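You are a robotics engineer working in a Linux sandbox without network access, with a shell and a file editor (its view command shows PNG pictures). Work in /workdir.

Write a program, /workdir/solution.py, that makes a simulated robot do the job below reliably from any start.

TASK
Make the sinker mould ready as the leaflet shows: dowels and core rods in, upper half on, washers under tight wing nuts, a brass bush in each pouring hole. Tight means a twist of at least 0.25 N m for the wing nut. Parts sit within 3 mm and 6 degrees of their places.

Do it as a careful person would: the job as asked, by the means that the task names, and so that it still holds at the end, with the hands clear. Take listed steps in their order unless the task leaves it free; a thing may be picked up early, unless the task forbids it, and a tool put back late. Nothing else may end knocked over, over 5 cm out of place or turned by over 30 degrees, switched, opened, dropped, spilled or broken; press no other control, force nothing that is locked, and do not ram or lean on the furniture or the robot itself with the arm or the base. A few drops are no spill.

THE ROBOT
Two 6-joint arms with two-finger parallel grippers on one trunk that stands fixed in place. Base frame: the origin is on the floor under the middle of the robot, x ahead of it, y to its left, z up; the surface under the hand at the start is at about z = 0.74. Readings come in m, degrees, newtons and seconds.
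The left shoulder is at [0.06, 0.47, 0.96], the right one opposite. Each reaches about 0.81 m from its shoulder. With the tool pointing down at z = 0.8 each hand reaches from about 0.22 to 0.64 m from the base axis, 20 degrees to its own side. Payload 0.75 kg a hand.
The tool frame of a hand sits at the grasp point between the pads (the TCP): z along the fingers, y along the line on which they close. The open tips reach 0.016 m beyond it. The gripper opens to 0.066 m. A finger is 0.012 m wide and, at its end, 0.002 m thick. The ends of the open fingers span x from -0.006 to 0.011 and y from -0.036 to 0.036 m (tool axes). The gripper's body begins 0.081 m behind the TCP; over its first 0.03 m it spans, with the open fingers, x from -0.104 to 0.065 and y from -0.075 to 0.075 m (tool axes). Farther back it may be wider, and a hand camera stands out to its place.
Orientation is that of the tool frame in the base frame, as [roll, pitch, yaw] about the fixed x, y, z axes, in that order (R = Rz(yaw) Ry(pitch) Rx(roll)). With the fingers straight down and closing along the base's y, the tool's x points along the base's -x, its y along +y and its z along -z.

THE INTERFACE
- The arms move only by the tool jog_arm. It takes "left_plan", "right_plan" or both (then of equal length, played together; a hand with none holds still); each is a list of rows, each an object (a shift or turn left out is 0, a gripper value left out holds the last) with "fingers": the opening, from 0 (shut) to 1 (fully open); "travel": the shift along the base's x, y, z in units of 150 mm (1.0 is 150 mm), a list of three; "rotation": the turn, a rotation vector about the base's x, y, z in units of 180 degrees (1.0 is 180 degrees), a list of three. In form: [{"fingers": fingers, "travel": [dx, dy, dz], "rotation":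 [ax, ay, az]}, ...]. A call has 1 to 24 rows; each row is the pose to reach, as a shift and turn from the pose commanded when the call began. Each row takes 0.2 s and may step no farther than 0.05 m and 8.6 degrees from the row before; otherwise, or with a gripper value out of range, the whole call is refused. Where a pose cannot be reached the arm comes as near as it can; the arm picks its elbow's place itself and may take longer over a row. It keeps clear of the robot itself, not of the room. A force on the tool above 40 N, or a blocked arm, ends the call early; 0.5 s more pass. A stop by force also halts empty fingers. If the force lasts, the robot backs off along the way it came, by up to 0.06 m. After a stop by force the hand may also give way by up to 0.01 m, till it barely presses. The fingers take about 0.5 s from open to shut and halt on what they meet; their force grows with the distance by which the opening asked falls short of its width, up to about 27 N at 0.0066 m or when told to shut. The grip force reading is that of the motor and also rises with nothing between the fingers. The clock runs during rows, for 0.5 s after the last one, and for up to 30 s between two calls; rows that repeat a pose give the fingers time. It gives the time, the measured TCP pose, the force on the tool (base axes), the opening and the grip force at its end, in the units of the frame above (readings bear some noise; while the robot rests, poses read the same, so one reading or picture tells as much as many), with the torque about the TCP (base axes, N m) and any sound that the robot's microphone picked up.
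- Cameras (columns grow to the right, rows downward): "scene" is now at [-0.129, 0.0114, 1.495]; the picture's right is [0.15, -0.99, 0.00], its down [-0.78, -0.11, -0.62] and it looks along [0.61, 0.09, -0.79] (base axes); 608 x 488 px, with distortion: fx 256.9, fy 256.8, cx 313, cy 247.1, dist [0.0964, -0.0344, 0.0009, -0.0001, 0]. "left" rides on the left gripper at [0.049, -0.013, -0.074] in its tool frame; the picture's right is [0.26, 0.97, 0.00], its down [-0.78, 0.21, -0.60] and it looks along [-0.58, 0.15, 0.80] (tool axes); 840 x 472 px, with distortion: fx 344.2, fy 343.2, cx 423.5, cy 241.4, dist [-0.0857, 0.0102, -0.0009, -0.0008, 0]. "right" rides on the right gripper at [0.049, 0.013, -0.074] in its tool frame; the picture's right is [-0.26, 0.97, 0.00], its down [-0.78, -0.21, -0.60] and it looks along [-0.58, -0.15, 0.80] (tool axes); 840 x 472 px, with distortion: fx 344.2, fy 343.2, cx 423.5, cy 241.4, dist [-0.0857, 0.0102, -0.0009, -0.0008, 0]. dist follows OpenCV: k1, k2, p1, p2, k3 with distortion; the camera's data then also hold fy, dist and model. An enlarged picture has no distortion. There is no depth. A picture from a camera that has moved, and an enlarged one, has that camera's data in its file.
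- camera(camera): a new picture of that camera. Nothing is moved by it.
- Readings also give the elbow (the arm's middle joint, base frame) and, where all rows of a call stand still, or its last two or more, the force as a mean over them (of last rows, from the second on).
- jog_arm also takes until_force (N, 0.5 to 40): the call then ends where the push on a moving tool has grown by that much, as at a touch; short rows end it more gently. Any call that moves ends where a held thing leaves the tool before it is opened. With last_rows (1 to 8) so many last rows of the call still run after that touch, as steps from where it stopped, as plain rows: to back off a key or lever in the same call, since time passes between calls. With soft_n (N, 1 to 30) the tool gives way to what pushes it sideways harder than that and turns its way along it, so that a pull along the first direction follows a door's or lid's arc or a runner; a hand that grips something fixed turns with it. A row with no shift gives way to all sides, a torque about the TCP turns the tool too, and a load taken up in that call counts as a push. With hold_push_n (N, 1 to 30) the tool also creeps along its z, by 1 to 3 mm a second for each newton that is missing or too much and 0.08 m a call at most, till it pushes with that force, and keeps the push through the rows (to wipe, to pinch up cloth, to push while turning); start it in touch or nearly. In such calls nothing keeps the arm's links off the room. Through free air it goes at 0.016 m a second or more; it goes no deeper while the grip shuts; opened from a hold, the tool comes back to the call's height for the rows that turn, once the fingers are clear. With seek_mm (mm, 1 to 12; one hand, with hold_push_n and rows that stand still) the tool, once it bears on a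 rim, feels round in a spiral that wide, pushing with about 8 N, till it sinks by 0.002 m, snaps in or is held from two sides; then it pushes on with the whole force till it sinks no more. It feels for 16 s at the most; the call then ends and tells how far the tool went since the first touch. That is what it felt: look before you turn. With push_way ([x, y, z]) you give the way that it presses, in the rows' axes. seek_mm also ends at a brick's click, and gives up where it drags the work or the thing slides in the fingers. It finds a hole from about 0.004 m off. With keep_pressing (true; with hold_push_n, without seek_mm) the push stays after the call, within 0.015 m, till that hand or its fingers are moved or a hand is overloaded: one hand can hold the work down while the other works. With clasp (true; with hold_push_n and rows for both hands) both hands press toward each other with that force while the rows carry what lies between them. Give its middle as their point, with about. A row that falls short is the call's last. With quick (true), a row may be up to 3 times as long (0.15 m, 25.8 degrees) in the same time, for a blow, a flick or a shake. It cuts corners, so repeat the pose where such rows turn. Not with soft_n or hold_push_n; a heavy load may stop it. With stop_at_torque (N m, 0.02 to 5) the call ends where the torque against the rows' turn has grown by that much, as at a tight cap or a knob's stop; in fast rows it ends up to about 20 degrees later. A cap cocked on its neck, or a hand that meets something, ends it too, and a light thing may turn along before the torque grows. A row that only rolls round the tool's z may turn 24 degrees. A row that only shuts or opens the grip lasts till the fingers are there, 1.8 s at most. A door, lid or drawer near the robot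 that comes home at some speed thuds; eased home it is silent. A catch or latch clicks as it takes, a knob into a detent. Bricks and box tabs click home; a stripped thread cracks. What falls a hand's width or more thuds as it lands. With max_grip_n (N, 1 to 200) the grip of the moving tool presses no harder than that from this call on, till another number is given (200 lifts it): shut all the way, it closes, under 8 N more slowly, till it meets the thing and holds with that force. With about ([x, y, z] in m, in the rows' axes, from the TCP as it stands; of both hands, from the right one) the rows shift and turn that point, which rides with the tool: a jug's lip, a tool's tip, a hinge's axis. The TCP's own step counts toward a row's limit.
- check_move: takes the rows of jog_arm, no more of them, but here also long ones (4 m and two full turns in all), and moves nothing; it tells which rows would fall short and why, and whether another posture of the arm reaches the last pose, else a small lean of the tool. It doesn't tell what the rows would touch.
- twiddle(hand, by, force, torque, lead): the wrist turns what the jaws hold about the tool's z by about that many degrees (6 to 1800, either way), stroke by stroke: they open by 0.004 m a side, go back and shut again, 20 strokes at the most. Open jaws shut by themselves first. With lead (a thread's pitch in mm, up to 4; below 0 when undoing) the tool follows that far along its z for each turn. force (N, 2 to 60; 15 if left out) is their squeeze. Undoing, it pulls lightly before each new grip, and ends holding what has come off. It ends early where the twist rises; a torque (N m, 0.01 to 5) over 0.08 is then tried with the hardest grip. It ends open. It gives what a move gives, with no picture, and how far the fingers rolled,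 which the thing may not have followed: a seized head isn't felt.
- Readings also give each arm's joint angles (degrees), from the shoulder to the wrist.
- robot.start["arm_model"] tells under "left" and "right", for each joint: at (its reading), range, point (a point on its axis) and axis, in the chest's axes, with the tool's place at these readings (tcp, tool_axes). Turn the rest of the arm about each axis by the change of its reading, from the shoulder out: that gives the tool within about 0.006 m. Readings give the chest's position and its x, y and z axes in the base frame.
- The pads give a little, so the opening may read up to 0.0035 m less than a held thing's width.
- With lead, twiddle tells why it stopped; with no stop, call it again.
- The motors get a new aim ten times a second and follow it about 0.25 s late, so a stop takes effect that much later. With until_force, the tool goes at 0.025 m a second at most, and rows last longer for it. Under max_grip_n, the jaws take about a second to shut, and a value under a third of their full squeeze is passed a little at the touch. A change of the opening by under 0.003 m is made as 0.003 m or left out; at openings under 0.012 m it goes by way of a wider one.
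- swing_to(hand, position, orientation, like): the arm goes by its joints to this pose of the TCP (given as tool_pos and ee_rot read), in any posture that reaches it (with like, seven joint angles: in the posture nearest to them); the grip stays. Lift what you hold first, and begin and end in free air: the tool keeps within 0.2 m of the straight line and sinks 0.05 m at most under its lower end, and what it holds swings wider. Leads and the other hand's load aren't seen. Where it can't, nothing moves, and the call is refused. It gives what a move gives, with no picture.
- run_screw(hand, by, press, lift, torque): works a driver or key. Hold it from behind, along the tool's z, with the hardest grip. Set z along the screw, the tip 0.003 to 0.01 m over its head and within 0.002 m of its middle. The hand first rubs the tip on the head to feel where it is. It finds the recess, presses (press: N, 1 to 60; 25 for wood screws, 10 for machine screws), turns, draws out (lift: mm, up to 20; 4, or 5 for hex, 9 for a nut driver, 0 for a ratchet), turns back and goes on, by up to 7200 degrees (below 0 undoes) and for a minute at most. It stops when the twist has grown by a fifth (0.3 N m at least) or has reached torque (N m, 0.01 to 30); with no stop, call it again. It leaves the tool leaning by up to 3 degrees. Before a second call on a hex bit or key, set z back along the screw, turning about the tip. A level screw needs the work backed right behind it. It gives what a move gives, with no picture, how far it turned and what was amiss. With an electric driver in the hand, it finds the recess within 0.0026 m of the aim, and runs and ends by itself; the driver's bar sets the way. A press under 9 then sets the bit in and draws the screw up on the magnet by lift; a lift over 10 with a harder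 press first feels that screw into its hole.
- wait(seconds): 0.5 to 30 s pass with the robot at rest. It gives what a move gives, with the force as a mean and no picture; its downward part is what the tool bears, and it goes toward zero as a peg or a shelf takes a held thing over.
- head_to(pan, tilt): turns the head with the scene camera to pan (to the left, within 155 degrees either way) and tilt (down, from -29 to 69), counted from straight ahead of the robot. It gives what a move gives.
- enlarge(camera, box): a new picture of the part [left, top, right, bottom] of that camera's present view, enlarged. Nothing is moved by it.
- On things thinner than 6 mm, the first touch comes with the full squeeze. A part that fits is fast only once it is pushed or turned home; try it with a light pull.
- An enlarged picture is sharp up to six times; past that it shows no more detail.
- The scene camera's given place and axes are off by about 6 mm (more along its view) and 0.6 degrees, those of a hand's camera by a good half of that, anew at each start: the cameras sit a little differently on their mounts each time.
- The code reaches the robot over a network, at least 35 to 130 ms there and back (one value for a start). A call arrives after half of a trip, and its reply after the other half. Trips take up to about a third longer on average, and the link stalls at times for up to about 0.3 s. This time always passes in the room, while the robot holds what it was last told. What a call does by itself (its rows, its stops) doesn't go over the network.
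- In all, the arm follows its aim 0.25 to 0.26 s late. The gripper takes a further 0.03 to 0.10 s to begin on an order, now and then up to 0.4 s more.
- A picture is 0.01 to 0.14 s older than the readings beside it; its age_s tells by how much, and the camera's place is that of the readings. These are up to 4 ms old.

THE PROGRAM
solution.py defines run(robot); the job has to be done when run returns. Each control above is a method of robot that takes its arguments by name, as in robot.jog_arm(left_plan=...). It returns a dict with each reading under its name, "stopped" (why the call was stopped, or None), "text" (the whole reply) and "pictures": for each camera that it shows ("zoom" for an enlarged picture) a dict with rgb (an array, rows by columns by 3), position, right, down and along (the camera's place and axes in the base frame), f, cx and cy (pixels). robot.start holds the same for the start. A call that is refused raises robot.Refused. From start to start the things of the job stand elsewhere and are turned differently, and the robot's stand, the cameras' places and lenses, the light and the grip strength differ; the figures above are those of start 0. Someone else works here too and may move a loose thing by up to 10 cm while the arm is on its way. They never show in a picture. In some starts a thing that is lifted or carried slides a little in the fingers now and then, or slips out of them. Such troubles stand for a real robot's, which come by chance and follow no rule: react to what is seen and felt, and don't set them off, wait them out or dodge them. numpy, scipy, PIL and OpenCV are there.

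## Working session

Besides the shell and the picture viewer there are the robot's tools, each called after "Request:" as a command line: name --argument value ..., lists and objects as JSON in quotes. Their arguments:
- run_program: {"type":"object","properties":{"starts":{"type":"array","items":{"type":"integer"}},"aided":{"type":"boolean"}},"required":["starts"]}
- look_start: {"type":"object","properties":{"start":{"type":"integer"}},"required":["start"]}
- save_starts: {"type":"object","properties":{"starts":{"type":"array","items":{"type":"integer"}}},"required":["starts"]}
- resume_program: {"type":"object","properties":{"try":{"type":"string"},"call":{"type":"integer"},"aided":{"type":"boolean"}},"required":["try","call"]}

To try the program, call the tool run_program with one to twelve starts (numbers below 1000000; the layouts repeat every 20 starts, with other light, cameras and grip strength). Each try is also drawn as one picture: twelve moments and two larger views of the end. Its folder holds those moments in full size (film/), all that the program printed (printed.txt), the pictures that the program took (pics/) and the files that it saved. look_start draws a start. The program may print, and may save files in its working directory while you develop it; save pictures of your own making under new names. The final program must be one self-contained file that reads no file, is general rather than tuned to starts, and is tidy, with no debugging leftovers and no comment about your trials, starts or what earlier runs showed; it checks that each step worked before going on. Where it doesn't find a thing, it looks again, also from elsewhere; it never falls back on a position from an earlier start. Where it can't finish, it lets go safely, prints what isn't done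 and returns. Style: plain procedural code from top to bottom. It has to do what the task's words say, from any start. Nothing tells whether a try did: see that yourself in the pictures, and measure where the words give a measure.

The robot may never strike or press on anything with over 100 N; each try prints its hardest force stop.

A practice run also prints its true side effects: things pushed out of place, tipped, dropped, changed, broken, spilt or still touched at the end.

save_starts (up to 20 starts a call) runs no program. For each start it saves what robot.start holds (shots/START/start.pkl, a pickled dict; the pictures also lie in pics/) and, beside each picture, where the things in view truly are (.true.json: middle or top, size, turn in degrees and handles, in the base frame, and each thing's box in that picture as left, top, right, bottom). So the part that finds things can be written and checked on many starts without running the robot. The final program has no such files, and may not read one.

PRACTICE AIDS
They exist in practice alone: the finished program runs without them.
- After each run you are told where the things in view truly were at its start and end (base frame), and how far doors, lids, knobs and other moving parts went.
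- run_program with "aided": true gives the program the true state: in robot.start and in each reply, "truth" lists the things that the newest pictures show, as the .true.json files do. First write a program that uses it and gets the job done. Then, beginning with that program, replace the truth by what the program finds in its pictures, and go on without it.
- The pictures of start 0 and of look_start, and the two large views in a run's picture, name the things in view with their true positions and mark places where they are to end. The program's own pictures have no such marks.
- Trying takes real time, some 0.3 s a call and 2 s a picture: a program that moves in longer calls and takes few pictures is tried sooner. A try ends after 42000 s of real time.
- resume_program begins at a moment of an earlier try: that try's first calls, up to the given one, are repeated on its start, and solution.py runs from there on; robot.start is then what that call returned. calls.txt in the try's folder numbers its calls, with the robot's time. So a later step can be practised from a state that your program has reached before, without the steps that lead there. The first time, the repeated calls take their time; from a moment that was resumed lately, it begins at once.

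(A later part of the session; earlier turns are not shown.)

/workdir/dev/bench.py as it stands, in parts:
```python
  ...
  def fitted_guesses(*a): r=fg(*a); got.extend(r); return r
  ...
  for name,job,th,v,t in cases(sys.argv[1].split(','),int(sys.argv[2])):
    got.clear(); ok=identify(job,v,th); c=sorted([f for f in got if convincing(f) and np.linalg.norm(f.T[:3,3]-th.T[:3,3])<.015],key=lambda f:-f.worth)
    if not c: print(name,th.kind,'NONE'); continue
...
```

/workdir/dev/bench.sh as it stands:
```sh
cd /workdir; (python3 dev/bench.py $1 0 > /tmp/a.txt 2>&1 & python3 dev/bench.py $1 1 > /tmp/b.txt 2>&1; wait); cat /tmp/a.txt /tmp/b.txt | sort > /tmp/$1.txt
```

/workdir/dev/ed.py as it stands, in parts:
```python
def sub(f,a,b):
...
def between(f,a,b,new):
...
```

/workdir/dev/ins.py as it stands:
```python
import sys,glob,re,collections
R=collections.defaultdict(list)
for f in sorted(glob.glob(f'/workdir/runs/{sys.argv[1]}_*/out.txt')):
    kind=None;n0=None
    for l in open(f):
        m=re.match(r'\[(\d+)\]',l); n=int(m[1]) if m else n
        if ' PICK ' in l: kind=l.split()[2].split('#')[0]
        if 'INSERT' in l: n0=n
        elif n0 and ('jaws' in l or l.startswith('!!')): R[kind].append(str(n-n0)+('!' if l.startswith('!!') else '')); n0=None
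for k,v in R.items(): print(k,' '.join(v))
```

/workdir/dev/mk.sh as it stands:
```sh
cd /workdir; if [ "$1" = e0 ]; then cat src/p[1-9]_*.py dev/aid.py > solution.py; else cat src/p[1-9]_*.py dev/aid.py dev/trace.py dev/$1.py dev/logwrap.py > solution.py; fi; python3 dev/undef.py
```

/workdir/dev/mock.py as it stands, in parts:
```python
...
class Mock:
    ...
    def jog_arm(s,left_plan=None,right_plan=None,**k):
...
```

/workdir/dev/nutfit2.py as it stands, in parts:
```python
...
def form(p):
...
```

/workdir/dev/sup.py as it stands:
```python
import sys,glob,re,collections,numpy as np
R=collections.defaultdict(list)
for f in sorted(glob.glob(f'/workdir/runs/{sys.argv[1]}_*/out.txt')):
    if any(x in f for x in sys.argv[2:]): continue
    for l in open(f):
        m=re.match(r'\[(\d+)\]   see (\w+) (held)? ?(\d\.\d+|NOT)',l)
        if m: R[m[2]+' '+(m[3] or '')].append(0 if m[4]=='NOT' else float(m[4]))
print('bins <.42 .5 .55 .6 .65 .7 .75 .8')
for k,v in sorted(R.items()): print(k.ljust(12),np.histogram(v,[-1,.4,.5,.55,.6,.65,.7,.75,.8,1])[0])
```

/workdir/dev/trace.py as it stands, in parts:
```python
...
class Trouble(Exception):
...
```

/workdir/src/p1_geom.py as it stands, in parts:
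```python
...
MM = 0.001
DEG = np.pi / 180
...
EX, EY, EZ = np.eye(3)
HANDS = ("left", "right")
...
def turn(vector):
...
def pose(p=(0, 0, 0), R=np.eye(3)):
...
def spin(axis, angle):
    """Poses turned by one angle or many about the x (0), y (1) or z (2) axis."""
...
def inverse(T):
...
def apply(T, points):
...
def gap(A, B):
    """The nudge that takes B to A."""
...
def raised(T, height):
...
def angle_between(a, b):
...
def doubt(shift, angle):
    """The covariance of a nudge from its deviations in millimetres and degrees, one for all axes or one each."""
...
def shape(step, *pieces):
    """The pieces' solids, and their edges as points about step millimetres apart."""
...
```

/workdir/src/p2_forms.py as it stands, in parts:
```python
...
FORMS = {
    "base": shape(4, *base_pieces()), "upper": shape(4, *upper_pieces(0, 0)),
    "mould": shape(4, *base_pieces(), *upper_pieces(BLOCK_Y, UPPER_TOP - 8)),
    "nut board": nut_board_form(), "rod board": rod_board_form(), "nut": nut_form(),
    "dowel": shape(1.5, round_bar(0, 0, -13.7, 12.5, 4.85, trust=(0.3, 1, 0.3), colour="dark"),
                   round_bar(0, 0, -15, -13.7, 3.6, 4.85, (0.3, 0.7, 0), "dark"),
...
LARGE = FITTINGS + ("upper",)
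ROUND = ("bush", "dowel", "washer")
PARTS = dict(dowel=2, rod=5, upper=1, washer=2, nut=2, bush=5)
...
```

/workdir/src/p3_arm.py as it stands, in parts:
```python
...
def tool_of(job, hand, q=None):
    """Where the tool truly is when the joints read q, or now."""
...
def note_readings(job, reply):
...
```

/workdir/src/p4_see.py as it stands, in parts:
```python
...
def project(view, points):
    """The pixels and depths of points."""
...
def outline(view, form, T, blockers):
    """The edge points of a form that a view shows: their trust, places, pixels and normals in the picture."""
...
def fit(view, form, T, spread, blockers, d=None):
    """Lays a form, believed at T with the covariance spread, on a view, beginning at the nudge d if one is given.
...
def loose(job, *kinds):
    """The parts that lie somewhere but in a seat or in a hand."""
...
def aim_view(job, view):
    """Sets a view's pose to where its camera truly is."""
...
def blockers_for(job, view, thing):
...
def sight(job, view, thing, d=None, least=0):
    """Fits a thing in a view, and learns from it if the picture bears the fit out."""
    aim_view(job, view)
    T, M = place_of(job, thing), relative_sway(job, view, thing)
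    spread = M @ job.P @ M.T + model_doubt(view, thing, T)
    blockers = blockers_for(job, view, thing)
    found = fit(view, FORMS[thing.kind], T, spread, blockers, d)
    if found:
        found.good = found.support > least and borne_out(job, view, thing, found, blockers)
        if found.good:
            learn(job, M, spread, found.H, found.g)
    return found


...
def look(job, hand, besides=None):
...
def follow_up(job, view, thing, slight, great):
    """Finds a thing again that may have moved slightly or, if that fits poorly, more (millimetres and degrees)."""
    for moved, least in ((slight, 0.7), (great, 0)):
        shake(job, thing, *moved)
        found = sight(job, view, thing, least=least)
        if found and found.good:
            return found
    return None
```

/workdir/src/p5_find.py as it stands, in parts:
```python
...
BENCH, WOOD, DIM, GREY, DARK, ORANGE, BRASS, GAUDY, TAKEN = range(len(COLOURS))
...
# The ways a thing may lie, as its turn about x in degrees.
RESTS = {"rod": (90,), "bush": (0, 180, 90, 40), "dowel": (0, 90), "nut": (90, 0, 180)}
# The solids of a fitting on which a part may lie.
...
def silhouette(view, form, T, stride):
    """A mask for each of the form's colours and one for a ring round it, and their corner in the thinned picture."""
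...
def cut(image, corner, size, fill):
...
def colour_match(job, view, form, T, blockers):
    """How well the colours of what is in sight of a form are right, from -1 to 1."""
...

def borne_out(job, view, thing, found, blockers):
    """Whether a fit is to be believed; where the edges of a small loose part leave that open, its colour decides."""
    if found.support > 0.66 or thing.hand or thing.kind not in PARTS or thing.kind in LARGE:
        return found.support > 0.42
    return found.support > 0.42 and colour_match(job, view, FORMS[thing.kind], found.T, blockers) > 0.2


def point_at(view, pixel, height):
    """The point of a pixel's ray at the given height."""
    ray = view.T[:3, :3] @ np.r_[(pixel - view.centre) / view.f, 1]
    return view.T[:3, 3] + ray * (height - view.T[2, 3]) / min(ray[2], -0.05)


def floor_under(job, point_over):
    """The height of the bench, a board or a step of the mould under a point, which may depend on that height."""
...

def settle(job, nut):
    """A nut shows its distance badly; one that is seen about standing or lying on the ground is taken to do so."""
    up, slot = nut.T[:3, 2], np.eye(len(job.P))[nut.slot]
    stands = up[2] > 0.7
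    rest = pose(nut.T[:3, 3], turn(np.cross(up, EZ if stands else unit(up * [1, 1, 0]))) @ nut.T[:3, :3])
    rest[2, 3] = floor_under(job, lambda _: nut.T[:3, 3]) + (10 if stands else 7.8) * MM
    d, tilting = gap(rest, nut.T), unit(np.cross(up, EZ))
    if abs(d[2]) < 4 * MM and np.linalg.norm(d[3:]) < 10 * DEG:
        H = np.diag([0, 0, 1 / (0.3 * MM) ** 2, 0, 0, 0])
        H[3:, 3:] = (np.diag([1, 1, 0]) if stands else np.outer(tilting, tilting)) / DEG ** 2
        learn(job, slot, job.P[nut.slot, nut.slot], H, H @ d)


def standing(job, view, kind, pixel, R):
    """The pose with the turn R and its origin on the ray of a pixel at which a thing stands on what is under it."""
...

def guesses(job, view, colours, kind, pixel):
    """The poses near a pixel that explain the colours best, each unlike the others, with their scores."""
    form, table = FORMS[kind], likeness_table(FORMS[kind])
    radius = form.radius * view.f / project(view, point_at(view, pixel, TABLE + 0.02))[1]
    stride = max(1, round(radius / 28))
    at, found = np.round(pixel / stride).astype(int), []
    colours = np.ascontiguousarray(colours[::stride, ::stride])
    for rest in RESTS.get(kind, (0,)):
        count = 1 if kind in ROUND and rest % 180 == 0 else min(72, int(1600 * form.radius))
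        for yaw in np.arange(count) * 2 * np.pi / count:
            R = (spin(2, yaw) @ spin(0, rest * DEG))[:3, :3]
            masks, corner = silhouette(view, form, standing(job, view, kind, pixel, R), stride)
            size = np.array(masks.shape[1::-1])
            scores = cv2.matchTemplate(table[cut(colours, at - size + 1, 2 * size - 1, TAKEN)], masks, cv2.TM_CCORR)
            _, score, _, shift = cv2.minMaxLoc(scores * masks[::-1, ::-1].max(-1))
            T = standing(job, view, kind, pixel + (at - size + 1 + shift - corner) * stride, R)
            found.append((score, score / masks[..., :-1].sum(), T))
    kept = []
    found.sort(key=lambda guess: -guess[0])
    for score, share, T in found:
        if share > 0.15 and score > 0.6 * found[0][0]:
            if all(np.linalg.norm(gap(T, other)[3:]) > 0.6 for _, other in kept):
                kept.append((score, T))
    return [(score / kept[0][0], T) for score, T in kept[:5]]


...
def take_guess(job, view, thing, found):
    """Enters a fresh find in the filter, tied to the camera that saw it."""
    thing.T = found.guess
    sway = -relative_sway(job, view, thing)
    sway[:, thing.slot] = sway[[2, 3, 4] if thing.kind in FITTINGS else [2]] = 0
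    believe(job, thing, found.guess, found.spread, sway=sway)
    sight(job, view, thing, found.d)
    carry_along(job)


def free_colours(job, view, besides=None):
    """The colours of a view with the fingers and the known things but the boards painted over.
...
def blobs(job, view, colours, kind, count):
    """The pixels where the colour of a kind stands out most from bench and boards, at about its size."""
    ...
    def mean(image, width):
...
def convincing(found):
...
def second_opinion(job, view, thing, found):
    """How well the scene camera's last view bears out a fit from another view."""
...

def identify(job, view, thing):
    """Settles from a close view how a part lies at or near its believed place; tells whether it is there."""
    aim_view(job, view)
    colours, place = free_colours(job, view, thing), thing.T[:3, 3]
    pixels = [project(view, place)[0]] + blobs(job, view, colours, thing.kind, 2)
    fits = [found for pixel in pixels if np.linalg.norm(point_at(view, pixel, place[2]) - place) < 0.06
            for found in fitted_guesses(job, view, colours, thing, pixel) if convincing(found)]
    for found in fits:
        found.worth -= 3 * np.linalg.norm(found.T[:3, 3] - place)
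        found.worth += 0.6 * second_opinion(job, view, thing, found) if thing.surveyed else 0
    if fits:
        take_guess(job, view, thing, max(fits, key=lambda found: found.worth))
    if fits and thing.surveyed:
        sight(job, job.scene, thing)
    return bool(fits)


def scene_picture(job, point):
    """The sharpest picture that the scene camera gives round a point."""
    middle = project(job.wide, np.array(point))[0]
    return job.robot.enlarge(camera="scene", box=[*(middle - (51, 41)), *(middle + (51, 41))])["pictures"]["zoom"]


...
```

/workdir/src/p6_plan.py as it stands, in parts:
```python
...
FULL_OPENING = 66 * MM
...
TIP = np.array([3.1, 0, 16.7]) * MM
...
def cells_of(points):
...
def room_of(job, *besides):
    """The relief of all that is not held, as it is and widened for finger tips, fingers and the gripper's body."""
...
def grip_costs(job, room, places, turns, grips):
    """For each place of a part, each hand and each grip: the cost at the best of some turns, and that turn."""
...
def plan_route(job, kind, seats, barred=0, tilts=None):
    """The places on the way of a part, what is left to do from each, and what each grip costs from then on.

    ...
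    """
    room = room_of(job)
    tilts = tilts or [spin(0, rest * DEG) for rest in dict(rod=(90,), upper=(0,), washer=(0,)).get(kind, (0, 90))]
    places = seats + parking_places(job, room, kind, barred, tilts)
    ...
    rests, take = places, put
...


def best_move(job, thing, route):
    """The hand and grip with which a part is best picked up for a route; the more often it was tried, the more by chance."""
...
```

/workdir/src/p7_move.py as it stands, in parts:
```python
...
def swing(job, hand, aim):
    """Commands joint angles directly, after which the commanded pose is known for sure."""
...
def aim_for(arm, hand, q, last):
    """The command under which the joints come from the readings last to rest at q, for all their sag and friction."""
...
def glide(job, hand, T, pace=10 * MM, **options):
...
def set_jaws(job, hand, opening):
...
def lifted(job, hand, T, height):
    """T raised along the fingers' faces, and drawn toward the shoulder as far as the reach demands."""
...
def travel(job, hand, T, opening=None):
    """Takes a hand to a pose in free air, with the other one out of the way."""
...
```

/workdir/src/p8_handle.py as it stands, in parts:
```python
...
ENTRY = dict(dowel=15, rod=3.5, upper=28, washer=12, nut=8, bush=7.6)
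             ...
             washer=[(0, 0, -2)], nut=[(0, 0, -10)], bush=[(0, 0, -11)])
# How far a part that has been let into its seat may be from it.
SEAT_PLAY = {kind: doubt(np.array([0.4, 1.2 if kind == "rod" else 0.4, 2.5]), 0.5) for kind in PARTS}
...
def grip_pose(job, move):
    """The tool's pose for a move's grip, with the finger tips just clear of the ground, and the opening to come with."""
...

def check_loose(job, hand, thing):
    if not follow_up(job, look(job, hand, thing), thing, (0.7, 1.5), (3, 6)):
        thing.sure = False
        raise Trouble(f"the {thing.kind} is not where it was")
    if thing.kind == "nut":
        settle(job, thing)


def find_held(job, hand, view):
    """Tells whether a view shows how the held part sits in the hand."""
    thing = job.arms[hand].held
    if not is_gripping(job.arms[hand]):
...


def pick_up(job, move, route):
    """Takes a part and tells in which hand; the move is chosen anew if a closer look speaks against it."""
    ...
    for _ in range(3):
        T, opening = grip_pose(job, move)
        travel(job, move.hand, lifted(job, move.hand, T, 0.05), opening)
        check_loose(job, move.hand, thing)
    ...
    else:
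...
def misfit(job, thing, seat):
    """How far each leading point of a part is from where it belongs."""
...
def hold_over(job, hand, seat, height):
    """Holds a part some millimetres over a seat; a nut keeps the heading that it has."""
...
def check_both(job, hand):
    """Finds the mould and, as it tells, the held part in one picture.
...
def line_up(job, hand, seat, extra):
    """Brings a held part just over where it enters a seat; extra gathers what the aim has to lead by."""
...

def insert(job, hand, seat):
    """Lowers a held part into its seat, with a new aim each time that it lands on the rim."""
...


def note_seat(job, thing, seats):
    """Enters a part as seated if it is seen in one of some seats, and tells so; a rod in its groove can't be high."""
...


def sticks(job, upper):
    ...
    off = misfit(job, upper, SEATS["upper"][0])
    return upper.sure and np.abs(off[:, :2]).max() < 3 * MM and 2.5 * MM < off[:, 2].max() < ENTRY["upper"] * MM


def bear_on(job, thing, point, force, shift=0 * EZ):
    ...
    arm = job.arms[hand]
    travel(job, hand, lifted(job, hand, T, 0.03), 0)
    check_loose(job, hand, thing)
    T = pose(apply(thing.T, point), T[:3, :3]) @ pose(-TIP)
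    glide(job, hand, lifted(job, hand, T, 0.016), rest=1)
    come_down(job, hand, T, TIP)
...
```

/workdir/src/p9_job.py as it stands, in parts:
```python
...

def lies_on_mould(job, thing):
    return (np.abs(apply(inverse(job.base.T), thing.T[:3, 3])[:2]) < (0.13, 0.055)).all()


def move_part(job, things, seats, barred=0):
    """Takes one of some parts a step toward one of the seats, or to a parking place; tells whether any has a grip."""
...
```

```bash
cd /workdir; for d in 035_start115 036_start111; do echo $d; awk '/OFFSET/{print; next} /SEEK/{print last; print; c=2; next} /misfit/{last=$0; if(c>0){c--; if(c==0)print}} /Trace|Error|!!/{print}' runs/$d/out.txt | cut -c1-330; done
```

```text
035_start115
[17] OFFSET (1, 0)
[25]   misfit [[-0.4, -0.1, 6.4]] F [  4.4 -11.1  -0.5]
[26] SEEK 10 3 18.2 s None ['left_mean force: [-0.28, 2.21, 10.45]', 'right_mean force: [2.26, 0.14, -0.02]', "left joints allow a turn about the tool's z of: [170.0, -170.0]", 'the left tool went since the first touch: [0.0008, -0.0011, -0.0009]']
[28]   misfit [[0.6, -1.6, -0.7]] F [-0.8  2.1 -0.6]
[31] OFFSET (0, 1)
[42]   misfit [[-0.6, -0.4, 8.2]] F [ 4.1 -9.   0.8]
[43] SEEK 6 3 4.1 s stopped in row 2 (left hand): it sank and bears again, or is held from two sides; the commanded pose is now the measured one ['left_mean force: [1.61, -2.87, 7.37]', 'right_mean force: [1.28, 0.09, -0.11]', "left joints allow a turn about the tool's z of: [170.0, -170.0]", 'the left tool went since the first 
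[45]   misfit [[0.1, -0.4, 0.5]] F [-1.6  4.7 -0.7]
[48] OFFSET (-1.2, 0)
[56]   misfit [[-0.4, -1.8, 7.1]] F [ 4.8 -9.1  0.1]
[57] SEEK 10 4 18.3 s None ['left_mean force: [1.69, -2.0, 10.22]', 'right_mean force: [0.46, 0.19, 0.45]', "left joints allow a turn about the tool's z of: [170.0, -170.0]", 'the left tool went since the first touch: [-0.0007, 0.0018, -0.0001]']
[59]   misfit [[0.0, -0.4, 0.3]] F [-2.3  6.1 -3.3]
[62] OFFSET (0, -1.2)
[82]   misfit [[0.4, -0.7, 8.1]] F [ 2.6 -9.   0.4]
[83] SEEK 6 4 9.2 s stopped in row 2 (left hand): it sank and bears again, or is held from two sides; the commanded pose is now the measured one ['left_mean force: [1.19, -4.26, 8.46]', 'right_mean force: [0.14, 0.0, 0.07]', "left joints allow a turn about the tool's z of: [170.0, -170.0]", 'the left tool went since the first to
[85]   misfit [[0.2, -0.6, -0.3]] F [-2.   4.4 -2.2]
[88] OFFSET (2, 0)
[102]   misfit [[1.2, 1.1, 8.1]] F [  3.2 -11.6   5.9]
[103] SEEK 10 3 3.2 s stopped in row 2 (left hand): it sank and bears again, or is held from two sides; the commanded pose is now the measured one ['left_mean force: [0.49, -3.81, 8.63]', 'right_mean force: [0.12, -0.08, 0.0]', "left joints allow a turn about the tool's z of: [170.0, -170.0]", 'the left tool went since the first
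[105]   misfit [[-0.3, -0.5, -0.0]] F [-1.1  2.3 -0.7]
[108] OFFSET (0, 2)
[131]   misfit [[-1.2, -0.9, 7.1]] F [  4.  -10.9   1.4]
[132] SEEK 6 3 18.2 s None ['left_mean force: [0.39, -1.85, 8.8]', 'right_mean force: [0.05, -0.02, -0.01]', "left joints allow a turn about the tool's z of: [170.0, -170.0]", 'the left tool went since the first touch: [-0.0006, 0.0012, -0.0001]']
[134]   misfit [[-0.0, -0.3, 0.1]] F [-1.7  1.7 -1.6]
[137] OFFSET (-1.5, -1.5)
[151]   misfit [[1.0, -2.4, 8.2]] F [  4.6 -10.6   4.3]
[152] SEEK 10 4 11.1 s None ['left_mean force: [0.44, 0.06, 10.55]', 'right_mean force: [0.04, -0.08, 0.04]', "left joints allow a turn about the tool's z of: [170.0, -170.0]", 'the left tool went since the first touch: [-0.0105, -0.0028, -0.0001]']
[154]   misfit [[-7.3, -7.7, 8.3]] F [-3.4 10.9 -1.1]
[155] OFFSET (1.5, -1.5)
[166]   misfit [[2.1, -0.2, 8.4]] F [ 5.  -7.9  4.6]
[167] SEEK 6 4 8.7 s stopped in row 2 (left hand): it sank and bears again, or is held from two sides; the commanded pose is now the measured one ['left_mean force: [2.43, -4.14, 8.19]', 'right_mean force: [0.08, -0.01, -0.04]', "left joints allow a turn about the tool's z of: [170.0, -170.0]", 'the left tool went since the firs
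[169]   misfit [[-0.1, -0.3, 0.6]] F [-3.2  4.6 -2.5]
036_start111
[17] OFFSET (0, 0)
[41]   misfit [[1.1, 0.2, 30.9], [0.7, 0.2, 29.0]] F [ 4.2  9.3 -3.4]
[42] SEEK 10 3 9.6 s stopped in row 2 (right hand): it sank and bears again, or is held from two sides; the commanded pose is now the measured one ['left_mean force: [0.84, -0.04, -0.06]', 'right_mean force: [-0.31, 0.7, 4.94]', "right joints allow a turn about the tool's z of: [200.0, -140.0]", 'the right tool went since the fi
[45]   misfit [[-0.6, -0.3, 1.0], [-0.1, -0.3, 1.1]] F [-2.7 -5.3 -6.1]
[52] OFFSET (1.2, 0)
[67]   misfit [[0.7, -0.4, 30.0], [0.3, -0.4, 27.4]] F [ 5.1  7.5 -3. ]
[68] SEEK 6 3 7.8 s stopped in row 2 (right hand): it sank and bears again, or is held from two sides; the commanded pose is now the measured one ['left_mean force: [0.23, -0.14, 0.31]', 'right_mean force: [0.4, 1.47, 3.5]', "right joints allow a turn about the tool's z of: [210.0, -140.0]", 'the right tool went since the first 
[71]   misfit [[0.5, 1.0, 1.0], [0.7, 1.0, 1.0]] F [-6.2 -8.4 -6.8]
[78] OFFSET (0, 1.2)
[93]   misfit [[0.6, 0.0, 28.4], [0.3, 0.1, 25.5]] F [ 5.1  8.  -3.5]
[94] SEEK 10 4 16.3 s stopped in row 2 (right hand): it sank and bears again, or is held from two sides; the commanded pose is now the measured one ['left_mean force: [0.12, -0.05, 0.0]', 'right_mean force: [-0.82, -0.88, 6.2]', "right joints allow a turn about the tool's z of: [210.0, -140.0]", 'the right tool went since the fi
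[97]   misfit [[-0.1, -0.1, 2.6], [0.2, -0.1, 2.2]] F [-6.  -8.3 -5.1]
[104] OFFSET (-1.2, 0)
[116]   misfit [[0.0, 1.1, 29.3], [-0.8, 1.1, 25.4]] F [ 5.8  7.3 -2.6]
[117] SEEK 6 4 9.9 s stopped in row 2 (right hand): it sank and bears again, or is held from two sides; the commanded pose is now the measured one ['left_mean force: [-0.03, -0.11, 0.05]', 'right_mean force: [0.72, -0.01, 3.63]', "right joints allow a turn about the tool's z of: [210.0, -130.0]", 'the right tool went since the f
[120]   misfit [[-0.6, 0.9, 2.0], [-1.0, 0.9, 1.2]] F [-5.  -8.1 -5.9]
[127] OFFSET (0, -1.2)
[139]   misfit [[-0.2, 0.4, 30.4], [-1.3, 0.5, 26.4]] F [ 5.3  6.8 -3. ]
[140] SEEK 10 3 9.0 s stopped in row 2 (right hand): it sank and bears again, or is held from two sides; the commanded pose is now the measured one ['left_mean force: [-0.02, -0.05, 0.05]', 'right_mean force: [0.76, -0.38, 5.13]', "right joints allow a turn about the tool's z of: [210.0, -130.0]", 'the right tool went since the 
[143]   misfit [[-0.4, 0.9, 2.7], [-1.2, 1.0, 1.2]] F [ 1.7  1.3 -0.8]
[150] OFFSET (0, 0)
[171]   misfit [[0.4, -0.2, 29.4], [0.1, -0.2, 25.0]] F [ 5.7  6.1 -4.5]
[172] SEEK 6 3 9.7 s stopped in row 2 (right hand): it sank and bears again, or is held from two sides; the commanded pose is now the measured one ['left_mean force: [0.1, 0.03, 0.04]', 'right_mean force: [-1.18, -4.55, 4.74]', "right joints allow a turn about the tool's z of: [220.0, -130.0]", 'the right tool went since the fir
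[175]   misfit [[5.2, 0.4, 29.7], [0.6, 1.1, 13.0]] F [-2.9 -5.2 -4.8]
[175]   misfit [[5.2, 0.4, 29.7], [0.6, 1.1, 13.0]] F [-2.9 -5.2 -4.8]
[176] SEEK 10 3 8.6 s stopped in row 2 (right hand): it sank and bears again, or is held from two sides; the commanded pose is now the measured one ['left_mean force: [0.03, -0.03, 0.15]', 'right_mean force: [-0.2, -2.18, 5.75]', "right joints allow a turn about the tool's z of: [220.0, -130.0]", 'the right tool went since the f
[179]   misfit [[1.1, 0.2, 19.6], [-1.4, 1.0, 1.8]] F [-3.6 -4.9 -5.3]
[179]   misfit [[1.1, 0.2, 19.6], [-1.4, 1.0, 1.8]] F [-3.6 -4.9 -5.3]
[180] SEEK 10 3 18.9 s None ['left_mean force: [0.01, -0.05, -0.08]', 'right_mean force: [1.8, -4.31, 6.75]', "right joints allow a turn about the tool's z of: [220.0, -120.0]", 'the right tool went since the first touch: [-0.001, -0.0003, -0.0045]']
[183]   misfit [[-0.9, 1.0, 3.6], [-1.7, 1.1, 2.2]] F [-1.5 -3.8 -5.7]
```

```bash
cd /workdir; cp -r src src_bak36
python3 - <<'E'
import sys; sys.path.insert(0,'dev')
from ed import *
between('p8_handle','def insert(job, hand, seat):','def note_seat(','''def height_over(job, thing, seat):
    """How many millimetres a part's highest leading point is over where it belongs."""
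    return misfit(job, thing, seat)[:, 2].max() / MM


def lower(job, hand, aim, seat):
    """Lowers a held part step by step until it is in its seat or stays behind."""
    thing = job.arms[hand].held
    wanted = ENTRY[thing.kind] - 1
    for step in range(10):
        hold_over(job, hand, aim, wanted)
        height = misfit(job, thing, seat)[:, 2].mean() / MM
        if height < DEEP_ENOUGH.get(thing.kind, 0.8) or height > wanted + 4.5:
            break
        wanted = max(wanted - (3 if step < 2 else 5), min(wanted - 3, -1))


def feel_in(job, hand):
    """Lets a held part that bears on a rim feel round for its hole and sink into it."""
    arm = job.arms[hand]
    note_readings(job, job.robot.jog_arm(**{hand + "_plan": [{}, {}]}, hold_push_n=6, seek_mm=3, push_way=[0, 0, -1]))
    arm.way = np.zeros(6)
    swing(job, hand, aim_for(arm, hand, arm.q, arm.q))
    check_both(job, hand)


def insert(job, hand, seat):
    """Lowers a held part into its seat, with a new aim each time that it does not find its way in."""
    def is_in():
        return height_over(job, thing, seat) < RELEASE_HEIGHT[thing.kind]

    thing, extra = job.arms[hand].held, np.zeros(3)
    entry = ENTRY[thing.kind]
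    travel(job, hand, lifted(job, hand, job.base.T @ seat @ inverse(thing.T), (entry + 25) * MM))
    check_both(job, hand)
    glide(job, hand, raised(job.base.T @ seat, (entry + 6) * MM) @ inverse(thing.T), 6 * MM)
    for tries in range(6):
        aim = pose(np.r_[job.dice.normal(size=2), 0] * 0.1 * tries * MM) @ seat
        line_up(job, hand, aim, extra)
        lower(job, hand, pose(extra) @ aim, seat)
        for _ in range(dict(upper=3, dowel=1, bush=1, washer=tries // 2).get(thing.kind, 0)):
            if not is_in():
                feel_in(job, hand)
        if is_in():
            return
        for height in np.arange(height_over(job, thing, seat), entry + 3, 5):
            hold_over(job, hand, pose(np.r_[misfit(job, thing, seat).mean(0)[:2], 0] @ job.base.T[:3, :3]) @ seat, height + 3)
    raise Trouble(f"the {thing.kind} does not go in")


''')
sub('p8_handle','''# How far a part that has been let into''','''# How far over its seat a part is let go at most, and how far down it is taken if not all the way (millimetres).
RELEASE_HEIGHT = dict(dowel=5, rod=4, upper=5, washer=9.5, nut=14, bush=4.5)
DEEP_ENOUGH = dict(washer=8.5, nut=5)
# How far a part that has been let into''')
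sub('p8_handle','''    return upper.sure and np.abs(off[:, :2]).max() < 3 * MM and 2.5 * MM < off[:, 2].max() < ENTRY["upper"] * MM''',
'''    return upper.sure and np.abs(off[:, :2]).max() < 3 * MM and 2.5 * MM < off[:, 2].max() and off[:, 2].min() < 10 * MM''')
sub('p8_handle','''    travel(job, hand, lifted(job, hand, T, 0.03), 0)
    check_loose(job, hand, thing)
    T = pose(apply(thing.T, point), T[:3, :3]) @ pose(-TIP)
    glide(job, hand, lifted(job, hand, T, 0.016), rest=1)''','''    travel(job, hand, lifted(job, hand, T, 0.04), FULL_OPENING)
    check_loose(job, hand, thing)
    set_jaws(job, hand, 0)
    T = pose(apply(thing.T, point), T[:3, :3]) @ pose(-TIP)
    glide(job, hand, lifted(job, hand, T, 0.016), rest=1)''')
between('p8_handle','def check_loose(','def find_held(','''def check_loose(job, hand, thing):
    """Looks at a thing before it is touched; a part that fits poorly where it was is made out anew."""
    view = look(job, hand, thing)
    if not follow_up(job, view, thing, (0.7, 1.5), (3, 6)) and (thing.kind in LARGE or not identify(job, view, thing)):
        thing.sure = False
        raise Trouble(f"the {thing.kind} is not where it was")
    if thing.kind == "nut":
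        settle(job, thing)


''')
between('p8_handle','def pick_up(','    T, opening = grip_pose(job, move)\n    set_jaws(job, hand, opening)','''def still_serves(job, move):
    """Looks at a part from the hand's present place and tells whether the move to take it still stands."""
    before = grip_pose(job, move)[0]
    check_loose(job, move.hand, move.thing)
    moved = gap(grip_pose(job, move)[0], before)
    costs = grip_costs(job, room_of(job, move.thing), [move.thing.T], move.turn[None], [move.grip])[0]
    return np.linalg.norm(moved / np.repeat([0.02, 0.4], 3)) < 1 and costs[0, HANDS.index(move.hand), 0] < move.effort + 2


def come_near(job, move):
    """Takes a hand to just over the part of a move; tells whether two looks on the way bear the move out."""
    T, opening = grip_pose(job, move)
    travel(job, move.hand, lifted(job, move.hand, T, 0.05), opening)
    if not still_serves(job, move):
        return False
    glide(job, move.hand, lifted(job, move.hand, grip_pose(job, move)[0], 0.016), rest=1)
    if still_serves(job, move):
        return True
    glide(job, move.hand, lifted(job, move.hand, tool_of(job, move.hand), 0.03))
    return False


def pick_up(job, move, route):
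    """Takes a part and tells in which hand; the move is chosen anew if a closer look speaks against it."""
    thing = move.thing
    thing.tries += 1
    for _ in range(4):
        if come_near(job, move):
            break
        move = best_move(job, thing, route)
        if move.cost == np.inf:
            raise Trouble(f"no grip for the {thing.kind}")
    else:
        raise Trouble(f"no steady grip for the {thing.kind}")
    hand, arm = move.hand, job.arms[move.hand]
''')
# room without the parts that lie on the mould
sub('p6_plan','''    room = room_of(job)
    tilts = tilts or''','''    room = room_of(job, *[thing for thing in loose(job, kind) if seats and lies_on_mould(job, thing) and kind != "nut"])
    tilts = tilts or''')
sub('p9_job','''def lies_on_mould(job, thing):
    return (np.abs(apply(inverse(job.base.T), thing.T[:3, 3])[:2]) < (0.13, 0.055)).all()


''','')
sub('p5_find','''def settle(job, nut):''','''def lies_on_mould(job, thing):
    return job.base.T is not None and (np.abs(apply(inverse(job.base.T), thing.T[:3, 3])[:2]) < (0.135, 0.06)).all()


def settle(job, nut):''')
between('p5_find','def borne_out(','def point_at(','')
sub('p4_see','''        found.good = found.support > least and borne_out(job, view, thing, found, blockers)
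''','''        found.good = found.support > least
''')
E
grep -n "least=\|least)" src/*.py; cat dev/ed.py
```

```text
src/p4_see.py:295:def sight(job, view, thing, d=None, least=0):
src/p4_see.py:353:        found = sight(job, view, thing, least=least)
src/p6_plan.py:361:            barred = (fixed[cells_of(rim)].min(-1) < least) | (rim[..., 0].min(-1) < job.front - 0.045)
src/p6_plan.py:363:            cost = np.cumsum(np.where(barred, np.inf, 0.02) + 0.4 * (movable[cells_of(rim)].min(-1) < least), 0)
src/p8_handle.py:302:    def try_at(yaw, play, least):
src/p8_handle.py:305:        return sight(job, view, nut, least=least) or Record(support=0, good=False)
def sub(f,a,b):
    f='/workdir/'+(f if '/' in f else 'src/'+f+'.py'); s=open(f).read(); assert s.count(a)==1,(f,a,s.count(a)); open(f,'w').write(s.replace(a,b))
def between(f,a,b,new):
    f='/workdir/'+(f if '/' in f else 'src/'+f+'.py'); s=open(f).read(); i=s.index(a); j=s.index(b,i) if b else len(s); open(f,'w').write(s[:i]+new+s[j:])
```

```bash
cd /workdir; python3 - <<'E'
import sys; sys.path.insert(0,'dev')
from ed import *
between('p8_handle','        for height in np.arange(height_over(','    raise Trouble(f"the {thing.kind} does not go in")','')
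sub('p4_see','''def sight(job, view, thing, d=None, least=0):
    """Fits a thing in a view, and learns from it if the picture bears the fit out."""''','''def sight(job, view, thing, d=None, least=None):
    """Fits a thing in a view, and learns from it if the fit has the least support asked or else is borne out."""''')
sub('p4_see','''        found.good = found.support > least
''','''        found.good = found.support > least if least else borne_out(job, view, thing, found, blockers)
''')
sub('p4_see','(great, 0)):','(great, None)):')
sub('p5_find','''def point_at(''','''def borne_out(job, view, thing, found, blockers):
    """Whether a fit is to be believed; where the edges of a small part far away leave that open, its colour decides."""
    if found.support > 0.62 or thing.kind not in PARTS or thing.kind in LARGE:
        return found.support > 0.42
    return view.camera == "scene" and found.support > 0.42 and colour_match(job, view, FORMS[thing.kind], found.T, blockers) > 0.2


def point_at(''')
sub('p5_find','    sight(job, view, thing, found.d)\n','    sight(job, view, thing, found.d, least=0.4)\n')
sub('p5_find','"bush": (0, 180, 90, 40)','"bush": (0, 180, 90, 50, 115)')
sub('p5_find','''def guesses(job, view, colours, kind, pixel):''','''def rests_of(kind, most):
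    """The turns in which a thing may lie, with up to so many headings for each way."""
    return [(spin(2, yaw) @ spin(0, rest * DEG))[:3, :3] for rest in RESTS.get(kind, (0,))
            for yaw in np.linspace(0, 2 * np.pi, 1 if kind in ROUND and rest % 180 == 0 else most, endpoint=False)]


def guesses(job, view, colours, kind, pixel):''')
between('p5_find','    for rest in RESTS.get(kind, (0,)):\n        count','    kept = []','''    for R in rests_of(kind, min(72, int(1600 * form.radius))):
        masks, corner = silhouette(view, form, standing(job, view, kind, pixel, R), stride)
        size = np.array(masks.shape[1::-1])
        scores = cv2.matchTemplate(table[cut(colours, at - size + 1, 2 * size - 1, TAKEN)], masks, cv2.TM_CCORR)
        _, score, _, shift = cv2.minMaxLoc(scores * masks[::-1, ::-1].max(-1))
        T = standing(job, view, kind, pixel + (at - size + 1 + shift - corner) * stride, R)
        found.append((score, score / masks[..., :-1].sum(), T))
''')
sub('p5_find','''for score, T in kept[:5]]''','''for score, T in kept[:5 if view.camera == "scene" else 12]]''')
between('p5_find','def identify(','def scene_picture(','''def unrest(job, heights, thing, T):
    """How many millimetres a part at T would be off resting on the ground, with a tenth for each degree of an odd lean."""
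    points = apply(T, FORMS[thing.kind].point)
    sunk = floor_under(job, lambda _: points[points[:, 2].argmin()]) - points[:, 2].min()
    afloat = (points[:, 2] - heights[cells_of(points)]).min()
    lean = abs((angle_between(T[:3, 2], EZ) / DEG + 45) % 90 - 45)
    return np.clip(max(sunk, afloat) / MM - 2, 0, 6) + 0.1 * np.clip(lean - 8, 0, 15)


def fits_by_edges(job, view, thing):
    """The good fits of a part near its believed place by edges alone; on the mould, its colour does not stand out."""
    pixel, blockers, fits = project(view, thing.T[:3, 3])[0], blockers_for(job, view, thing), []
    for R in rests_of(thing.kind, 16):
        T, spread = standing(job, view, thing.kind, pixel, R), doubt(np.array([7, 7, 1]), np.array([3, 3, 8]))
        found = fit(view, FORMS[thing.kind], T, spread, blockers)
        if found and found.support > 0.68 and found.weight > 0.6 * outline(view, FORMS[thing.kind], found.T, [])[0].sum():
            found.worth, found.guess, found.spread = 2 * found.support, T, spread
            fits.append(found)
    return fits


def identify(job, view, thing):
    """Settles from a close view how a part lies at or near its believed place; tells whether it is there."""
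    aim_view(job, view)
    colours, place = free_colours(job, view, thing), thing.T[:3, 3]
    pixels = [project(view, place)[0]] + blobs(job, view, colours, thing.kind, 2)
    fits = [found for pixel in pixels if np.linalg.norm(point_at(view, pixel, place[2]) - place) < 0.06
            for found in fitted_guesses(job, view, colours, thing, pixel) if convincing(found) and found.support > 0.55]
    if lies_on_mould(job, thing) and thing.kind not in ("rod", "bush"):
        fits += fits_by_edges(job, view, thing)
    heights = room_of(job, thing).tips
    for found in fits:
        found.worth -= 3 * np.linalg.norm(found.T[:3, 3] - place) + 0.05 * unrest(job, heights, thing, found.T)
        found.worth += 0.6 * second_opinion(job, view, thing, found) if thing.surveyed else 0
    if fits:
        take_guess(job, view, thing, max(fits, key=lambda found: found.worth))
    if fits and thing.surveyed:
        sight(job, job.scene, thing)
    return bool(fits)


''')
E
bash dev/mk.sh e0; sed -i 's/if convincing(f) and/if convincing(f) and f.support>.55 and/; s/round(1e3\*(th.T\[2,3\]-t\[.centre.\]\[2\]),1)/round(float(1e3*(th.T[2,3]-t["centre"][2])),1)/' dev/bench.py; time bash dev/bench.sh bush; awk '{m=$NF} /BAD|NONE/ || (/margin/ && m<0.13) || /\((180|110)/' /tmp/bush.txt
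```

```text
100/k13 bush ok 1/154 (0, -61.0, 0.4) s0.77 m0.80 | 172/-153 s0.71 margin 0.10
102/k14 bush ok 2/174 (0, -90.0, 0.5) s0.82 m0.81 | 173/10 s0.74 margin 0.11
102/k15 bush ok 178/-50 (180, -56.0, 0.2) s0.80 m0.70 | 1/-123 s0.81 margin 0.19
102/k6 bush BAD 172/-173 (0, 7.0, 1.6) s0.74 m0.85 | 7/-6 s0.78 margin 0.09
103/k11 bush ok 7/125 (0, -97.0, 1.1) s0.78 m0.79 | 173/-64 s0.69 margin 0.12
104/k15 bush ok 2/-177 (0, 146.0, 0.7) s0.78 m0.70 | 161/12 s0.75 margin 0.09
105/k14 bush ok 7/-2 (0, -108.0, -0.3) s0.78 m0.92 | 172/-164 s0.75 margin 0.06
108/k6 bush ok 6/-50 (0, 93.0, -0.9) s0.80 m0.87 | 172/-173 s0.72 margin 0.01
111/k13 bush ok 179/-100 (180, -14.0, 0.0) s0.78 m0.84 | 1/-164 s0.82 margin 0.23
111/k6 bush ok 110/-93 (110, 158.0, 0.4) s0.78 m0.86 | 54/-136 s0.71 margin 0.18
112/k6 bush ok 6/-25 (0, -175.0, 1.3) s0.81 m0.88 | 178/-14 s0.77 margin 0.12
113/k11 bush ok 179/-57 (180, -21.0, 0.8) s0.81 m0.78 | 1/-160 s0.82 margin 0.20
113/k13 bush ok 6/34 (0, -88.0, 1.1) s0.79 m0.73 | 175/34 s0.74 margin 0.11
114/k10 bush ok 5/-12 (0, 58.0, -0.2) s0.79 m0.85 | 174/166 s0.72 margin 0.09
114/k6 bush ok 2/131 (0, 143.0, 0.6) s0.80 m0.71 | 172/-162 s0.70 margin 0.12
real	2m59.501s
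user	5m20.120s
sys	0m7.896s
```

```bash
cd /workdir && wc -l src/*.py && ls dev
```

```text
   167 src/p1_geom.py
    99 src/p2_forms.py
   120 src/p3_arm.py
   356 src/p4_see.py
   369 src/p5_find.py
   385 src/p6_plan.py
   167 src/p7_move.py
   471 src/p8_handle.py
   358 src/p9_job.py
  2492 total
aid.py
all.sh
an1.py
an2.py
an3.py
an4.py
an5.py
an6.py
ba.py
ba2.py
ba_all.sh
bench.py
bench.sh
bench_make.py
cal.py
cal2.py
col.py
col2.py
crops.py
dbg.py
dims.json
dims.py
dr.py
e0.py
e1.py
e10.py
e11.py
e12.py
e2.py
e3.py
e4.py
e5.py
e6.py
e7.py
e8.py
e9.py
ed.py
exp1.py
exp2.py
exp3.py
exp4.py
exp5.py
fing.json
fing.py
grip.py
ins.py
jl.py
kerr.py
kfit.py
kin.py
logwrap.py
m.py
mk.sh
mnt.py
mock.py
mocks.sh
mount.pkl
nutfit.py
nutfit2.py
nuts.py
nuts0.pkl
o.sh
p_geom.py
raw.py
rd.py
replay.py
s.py
s.sh
sag.py
seated.py
sl.py
stuck.py
sup.py
t1.py
t2.py
t3.py
t4.py
t5.py
t6.py
t7.py
trace.py
tri.py
undef.py
util.py
w.sh
```

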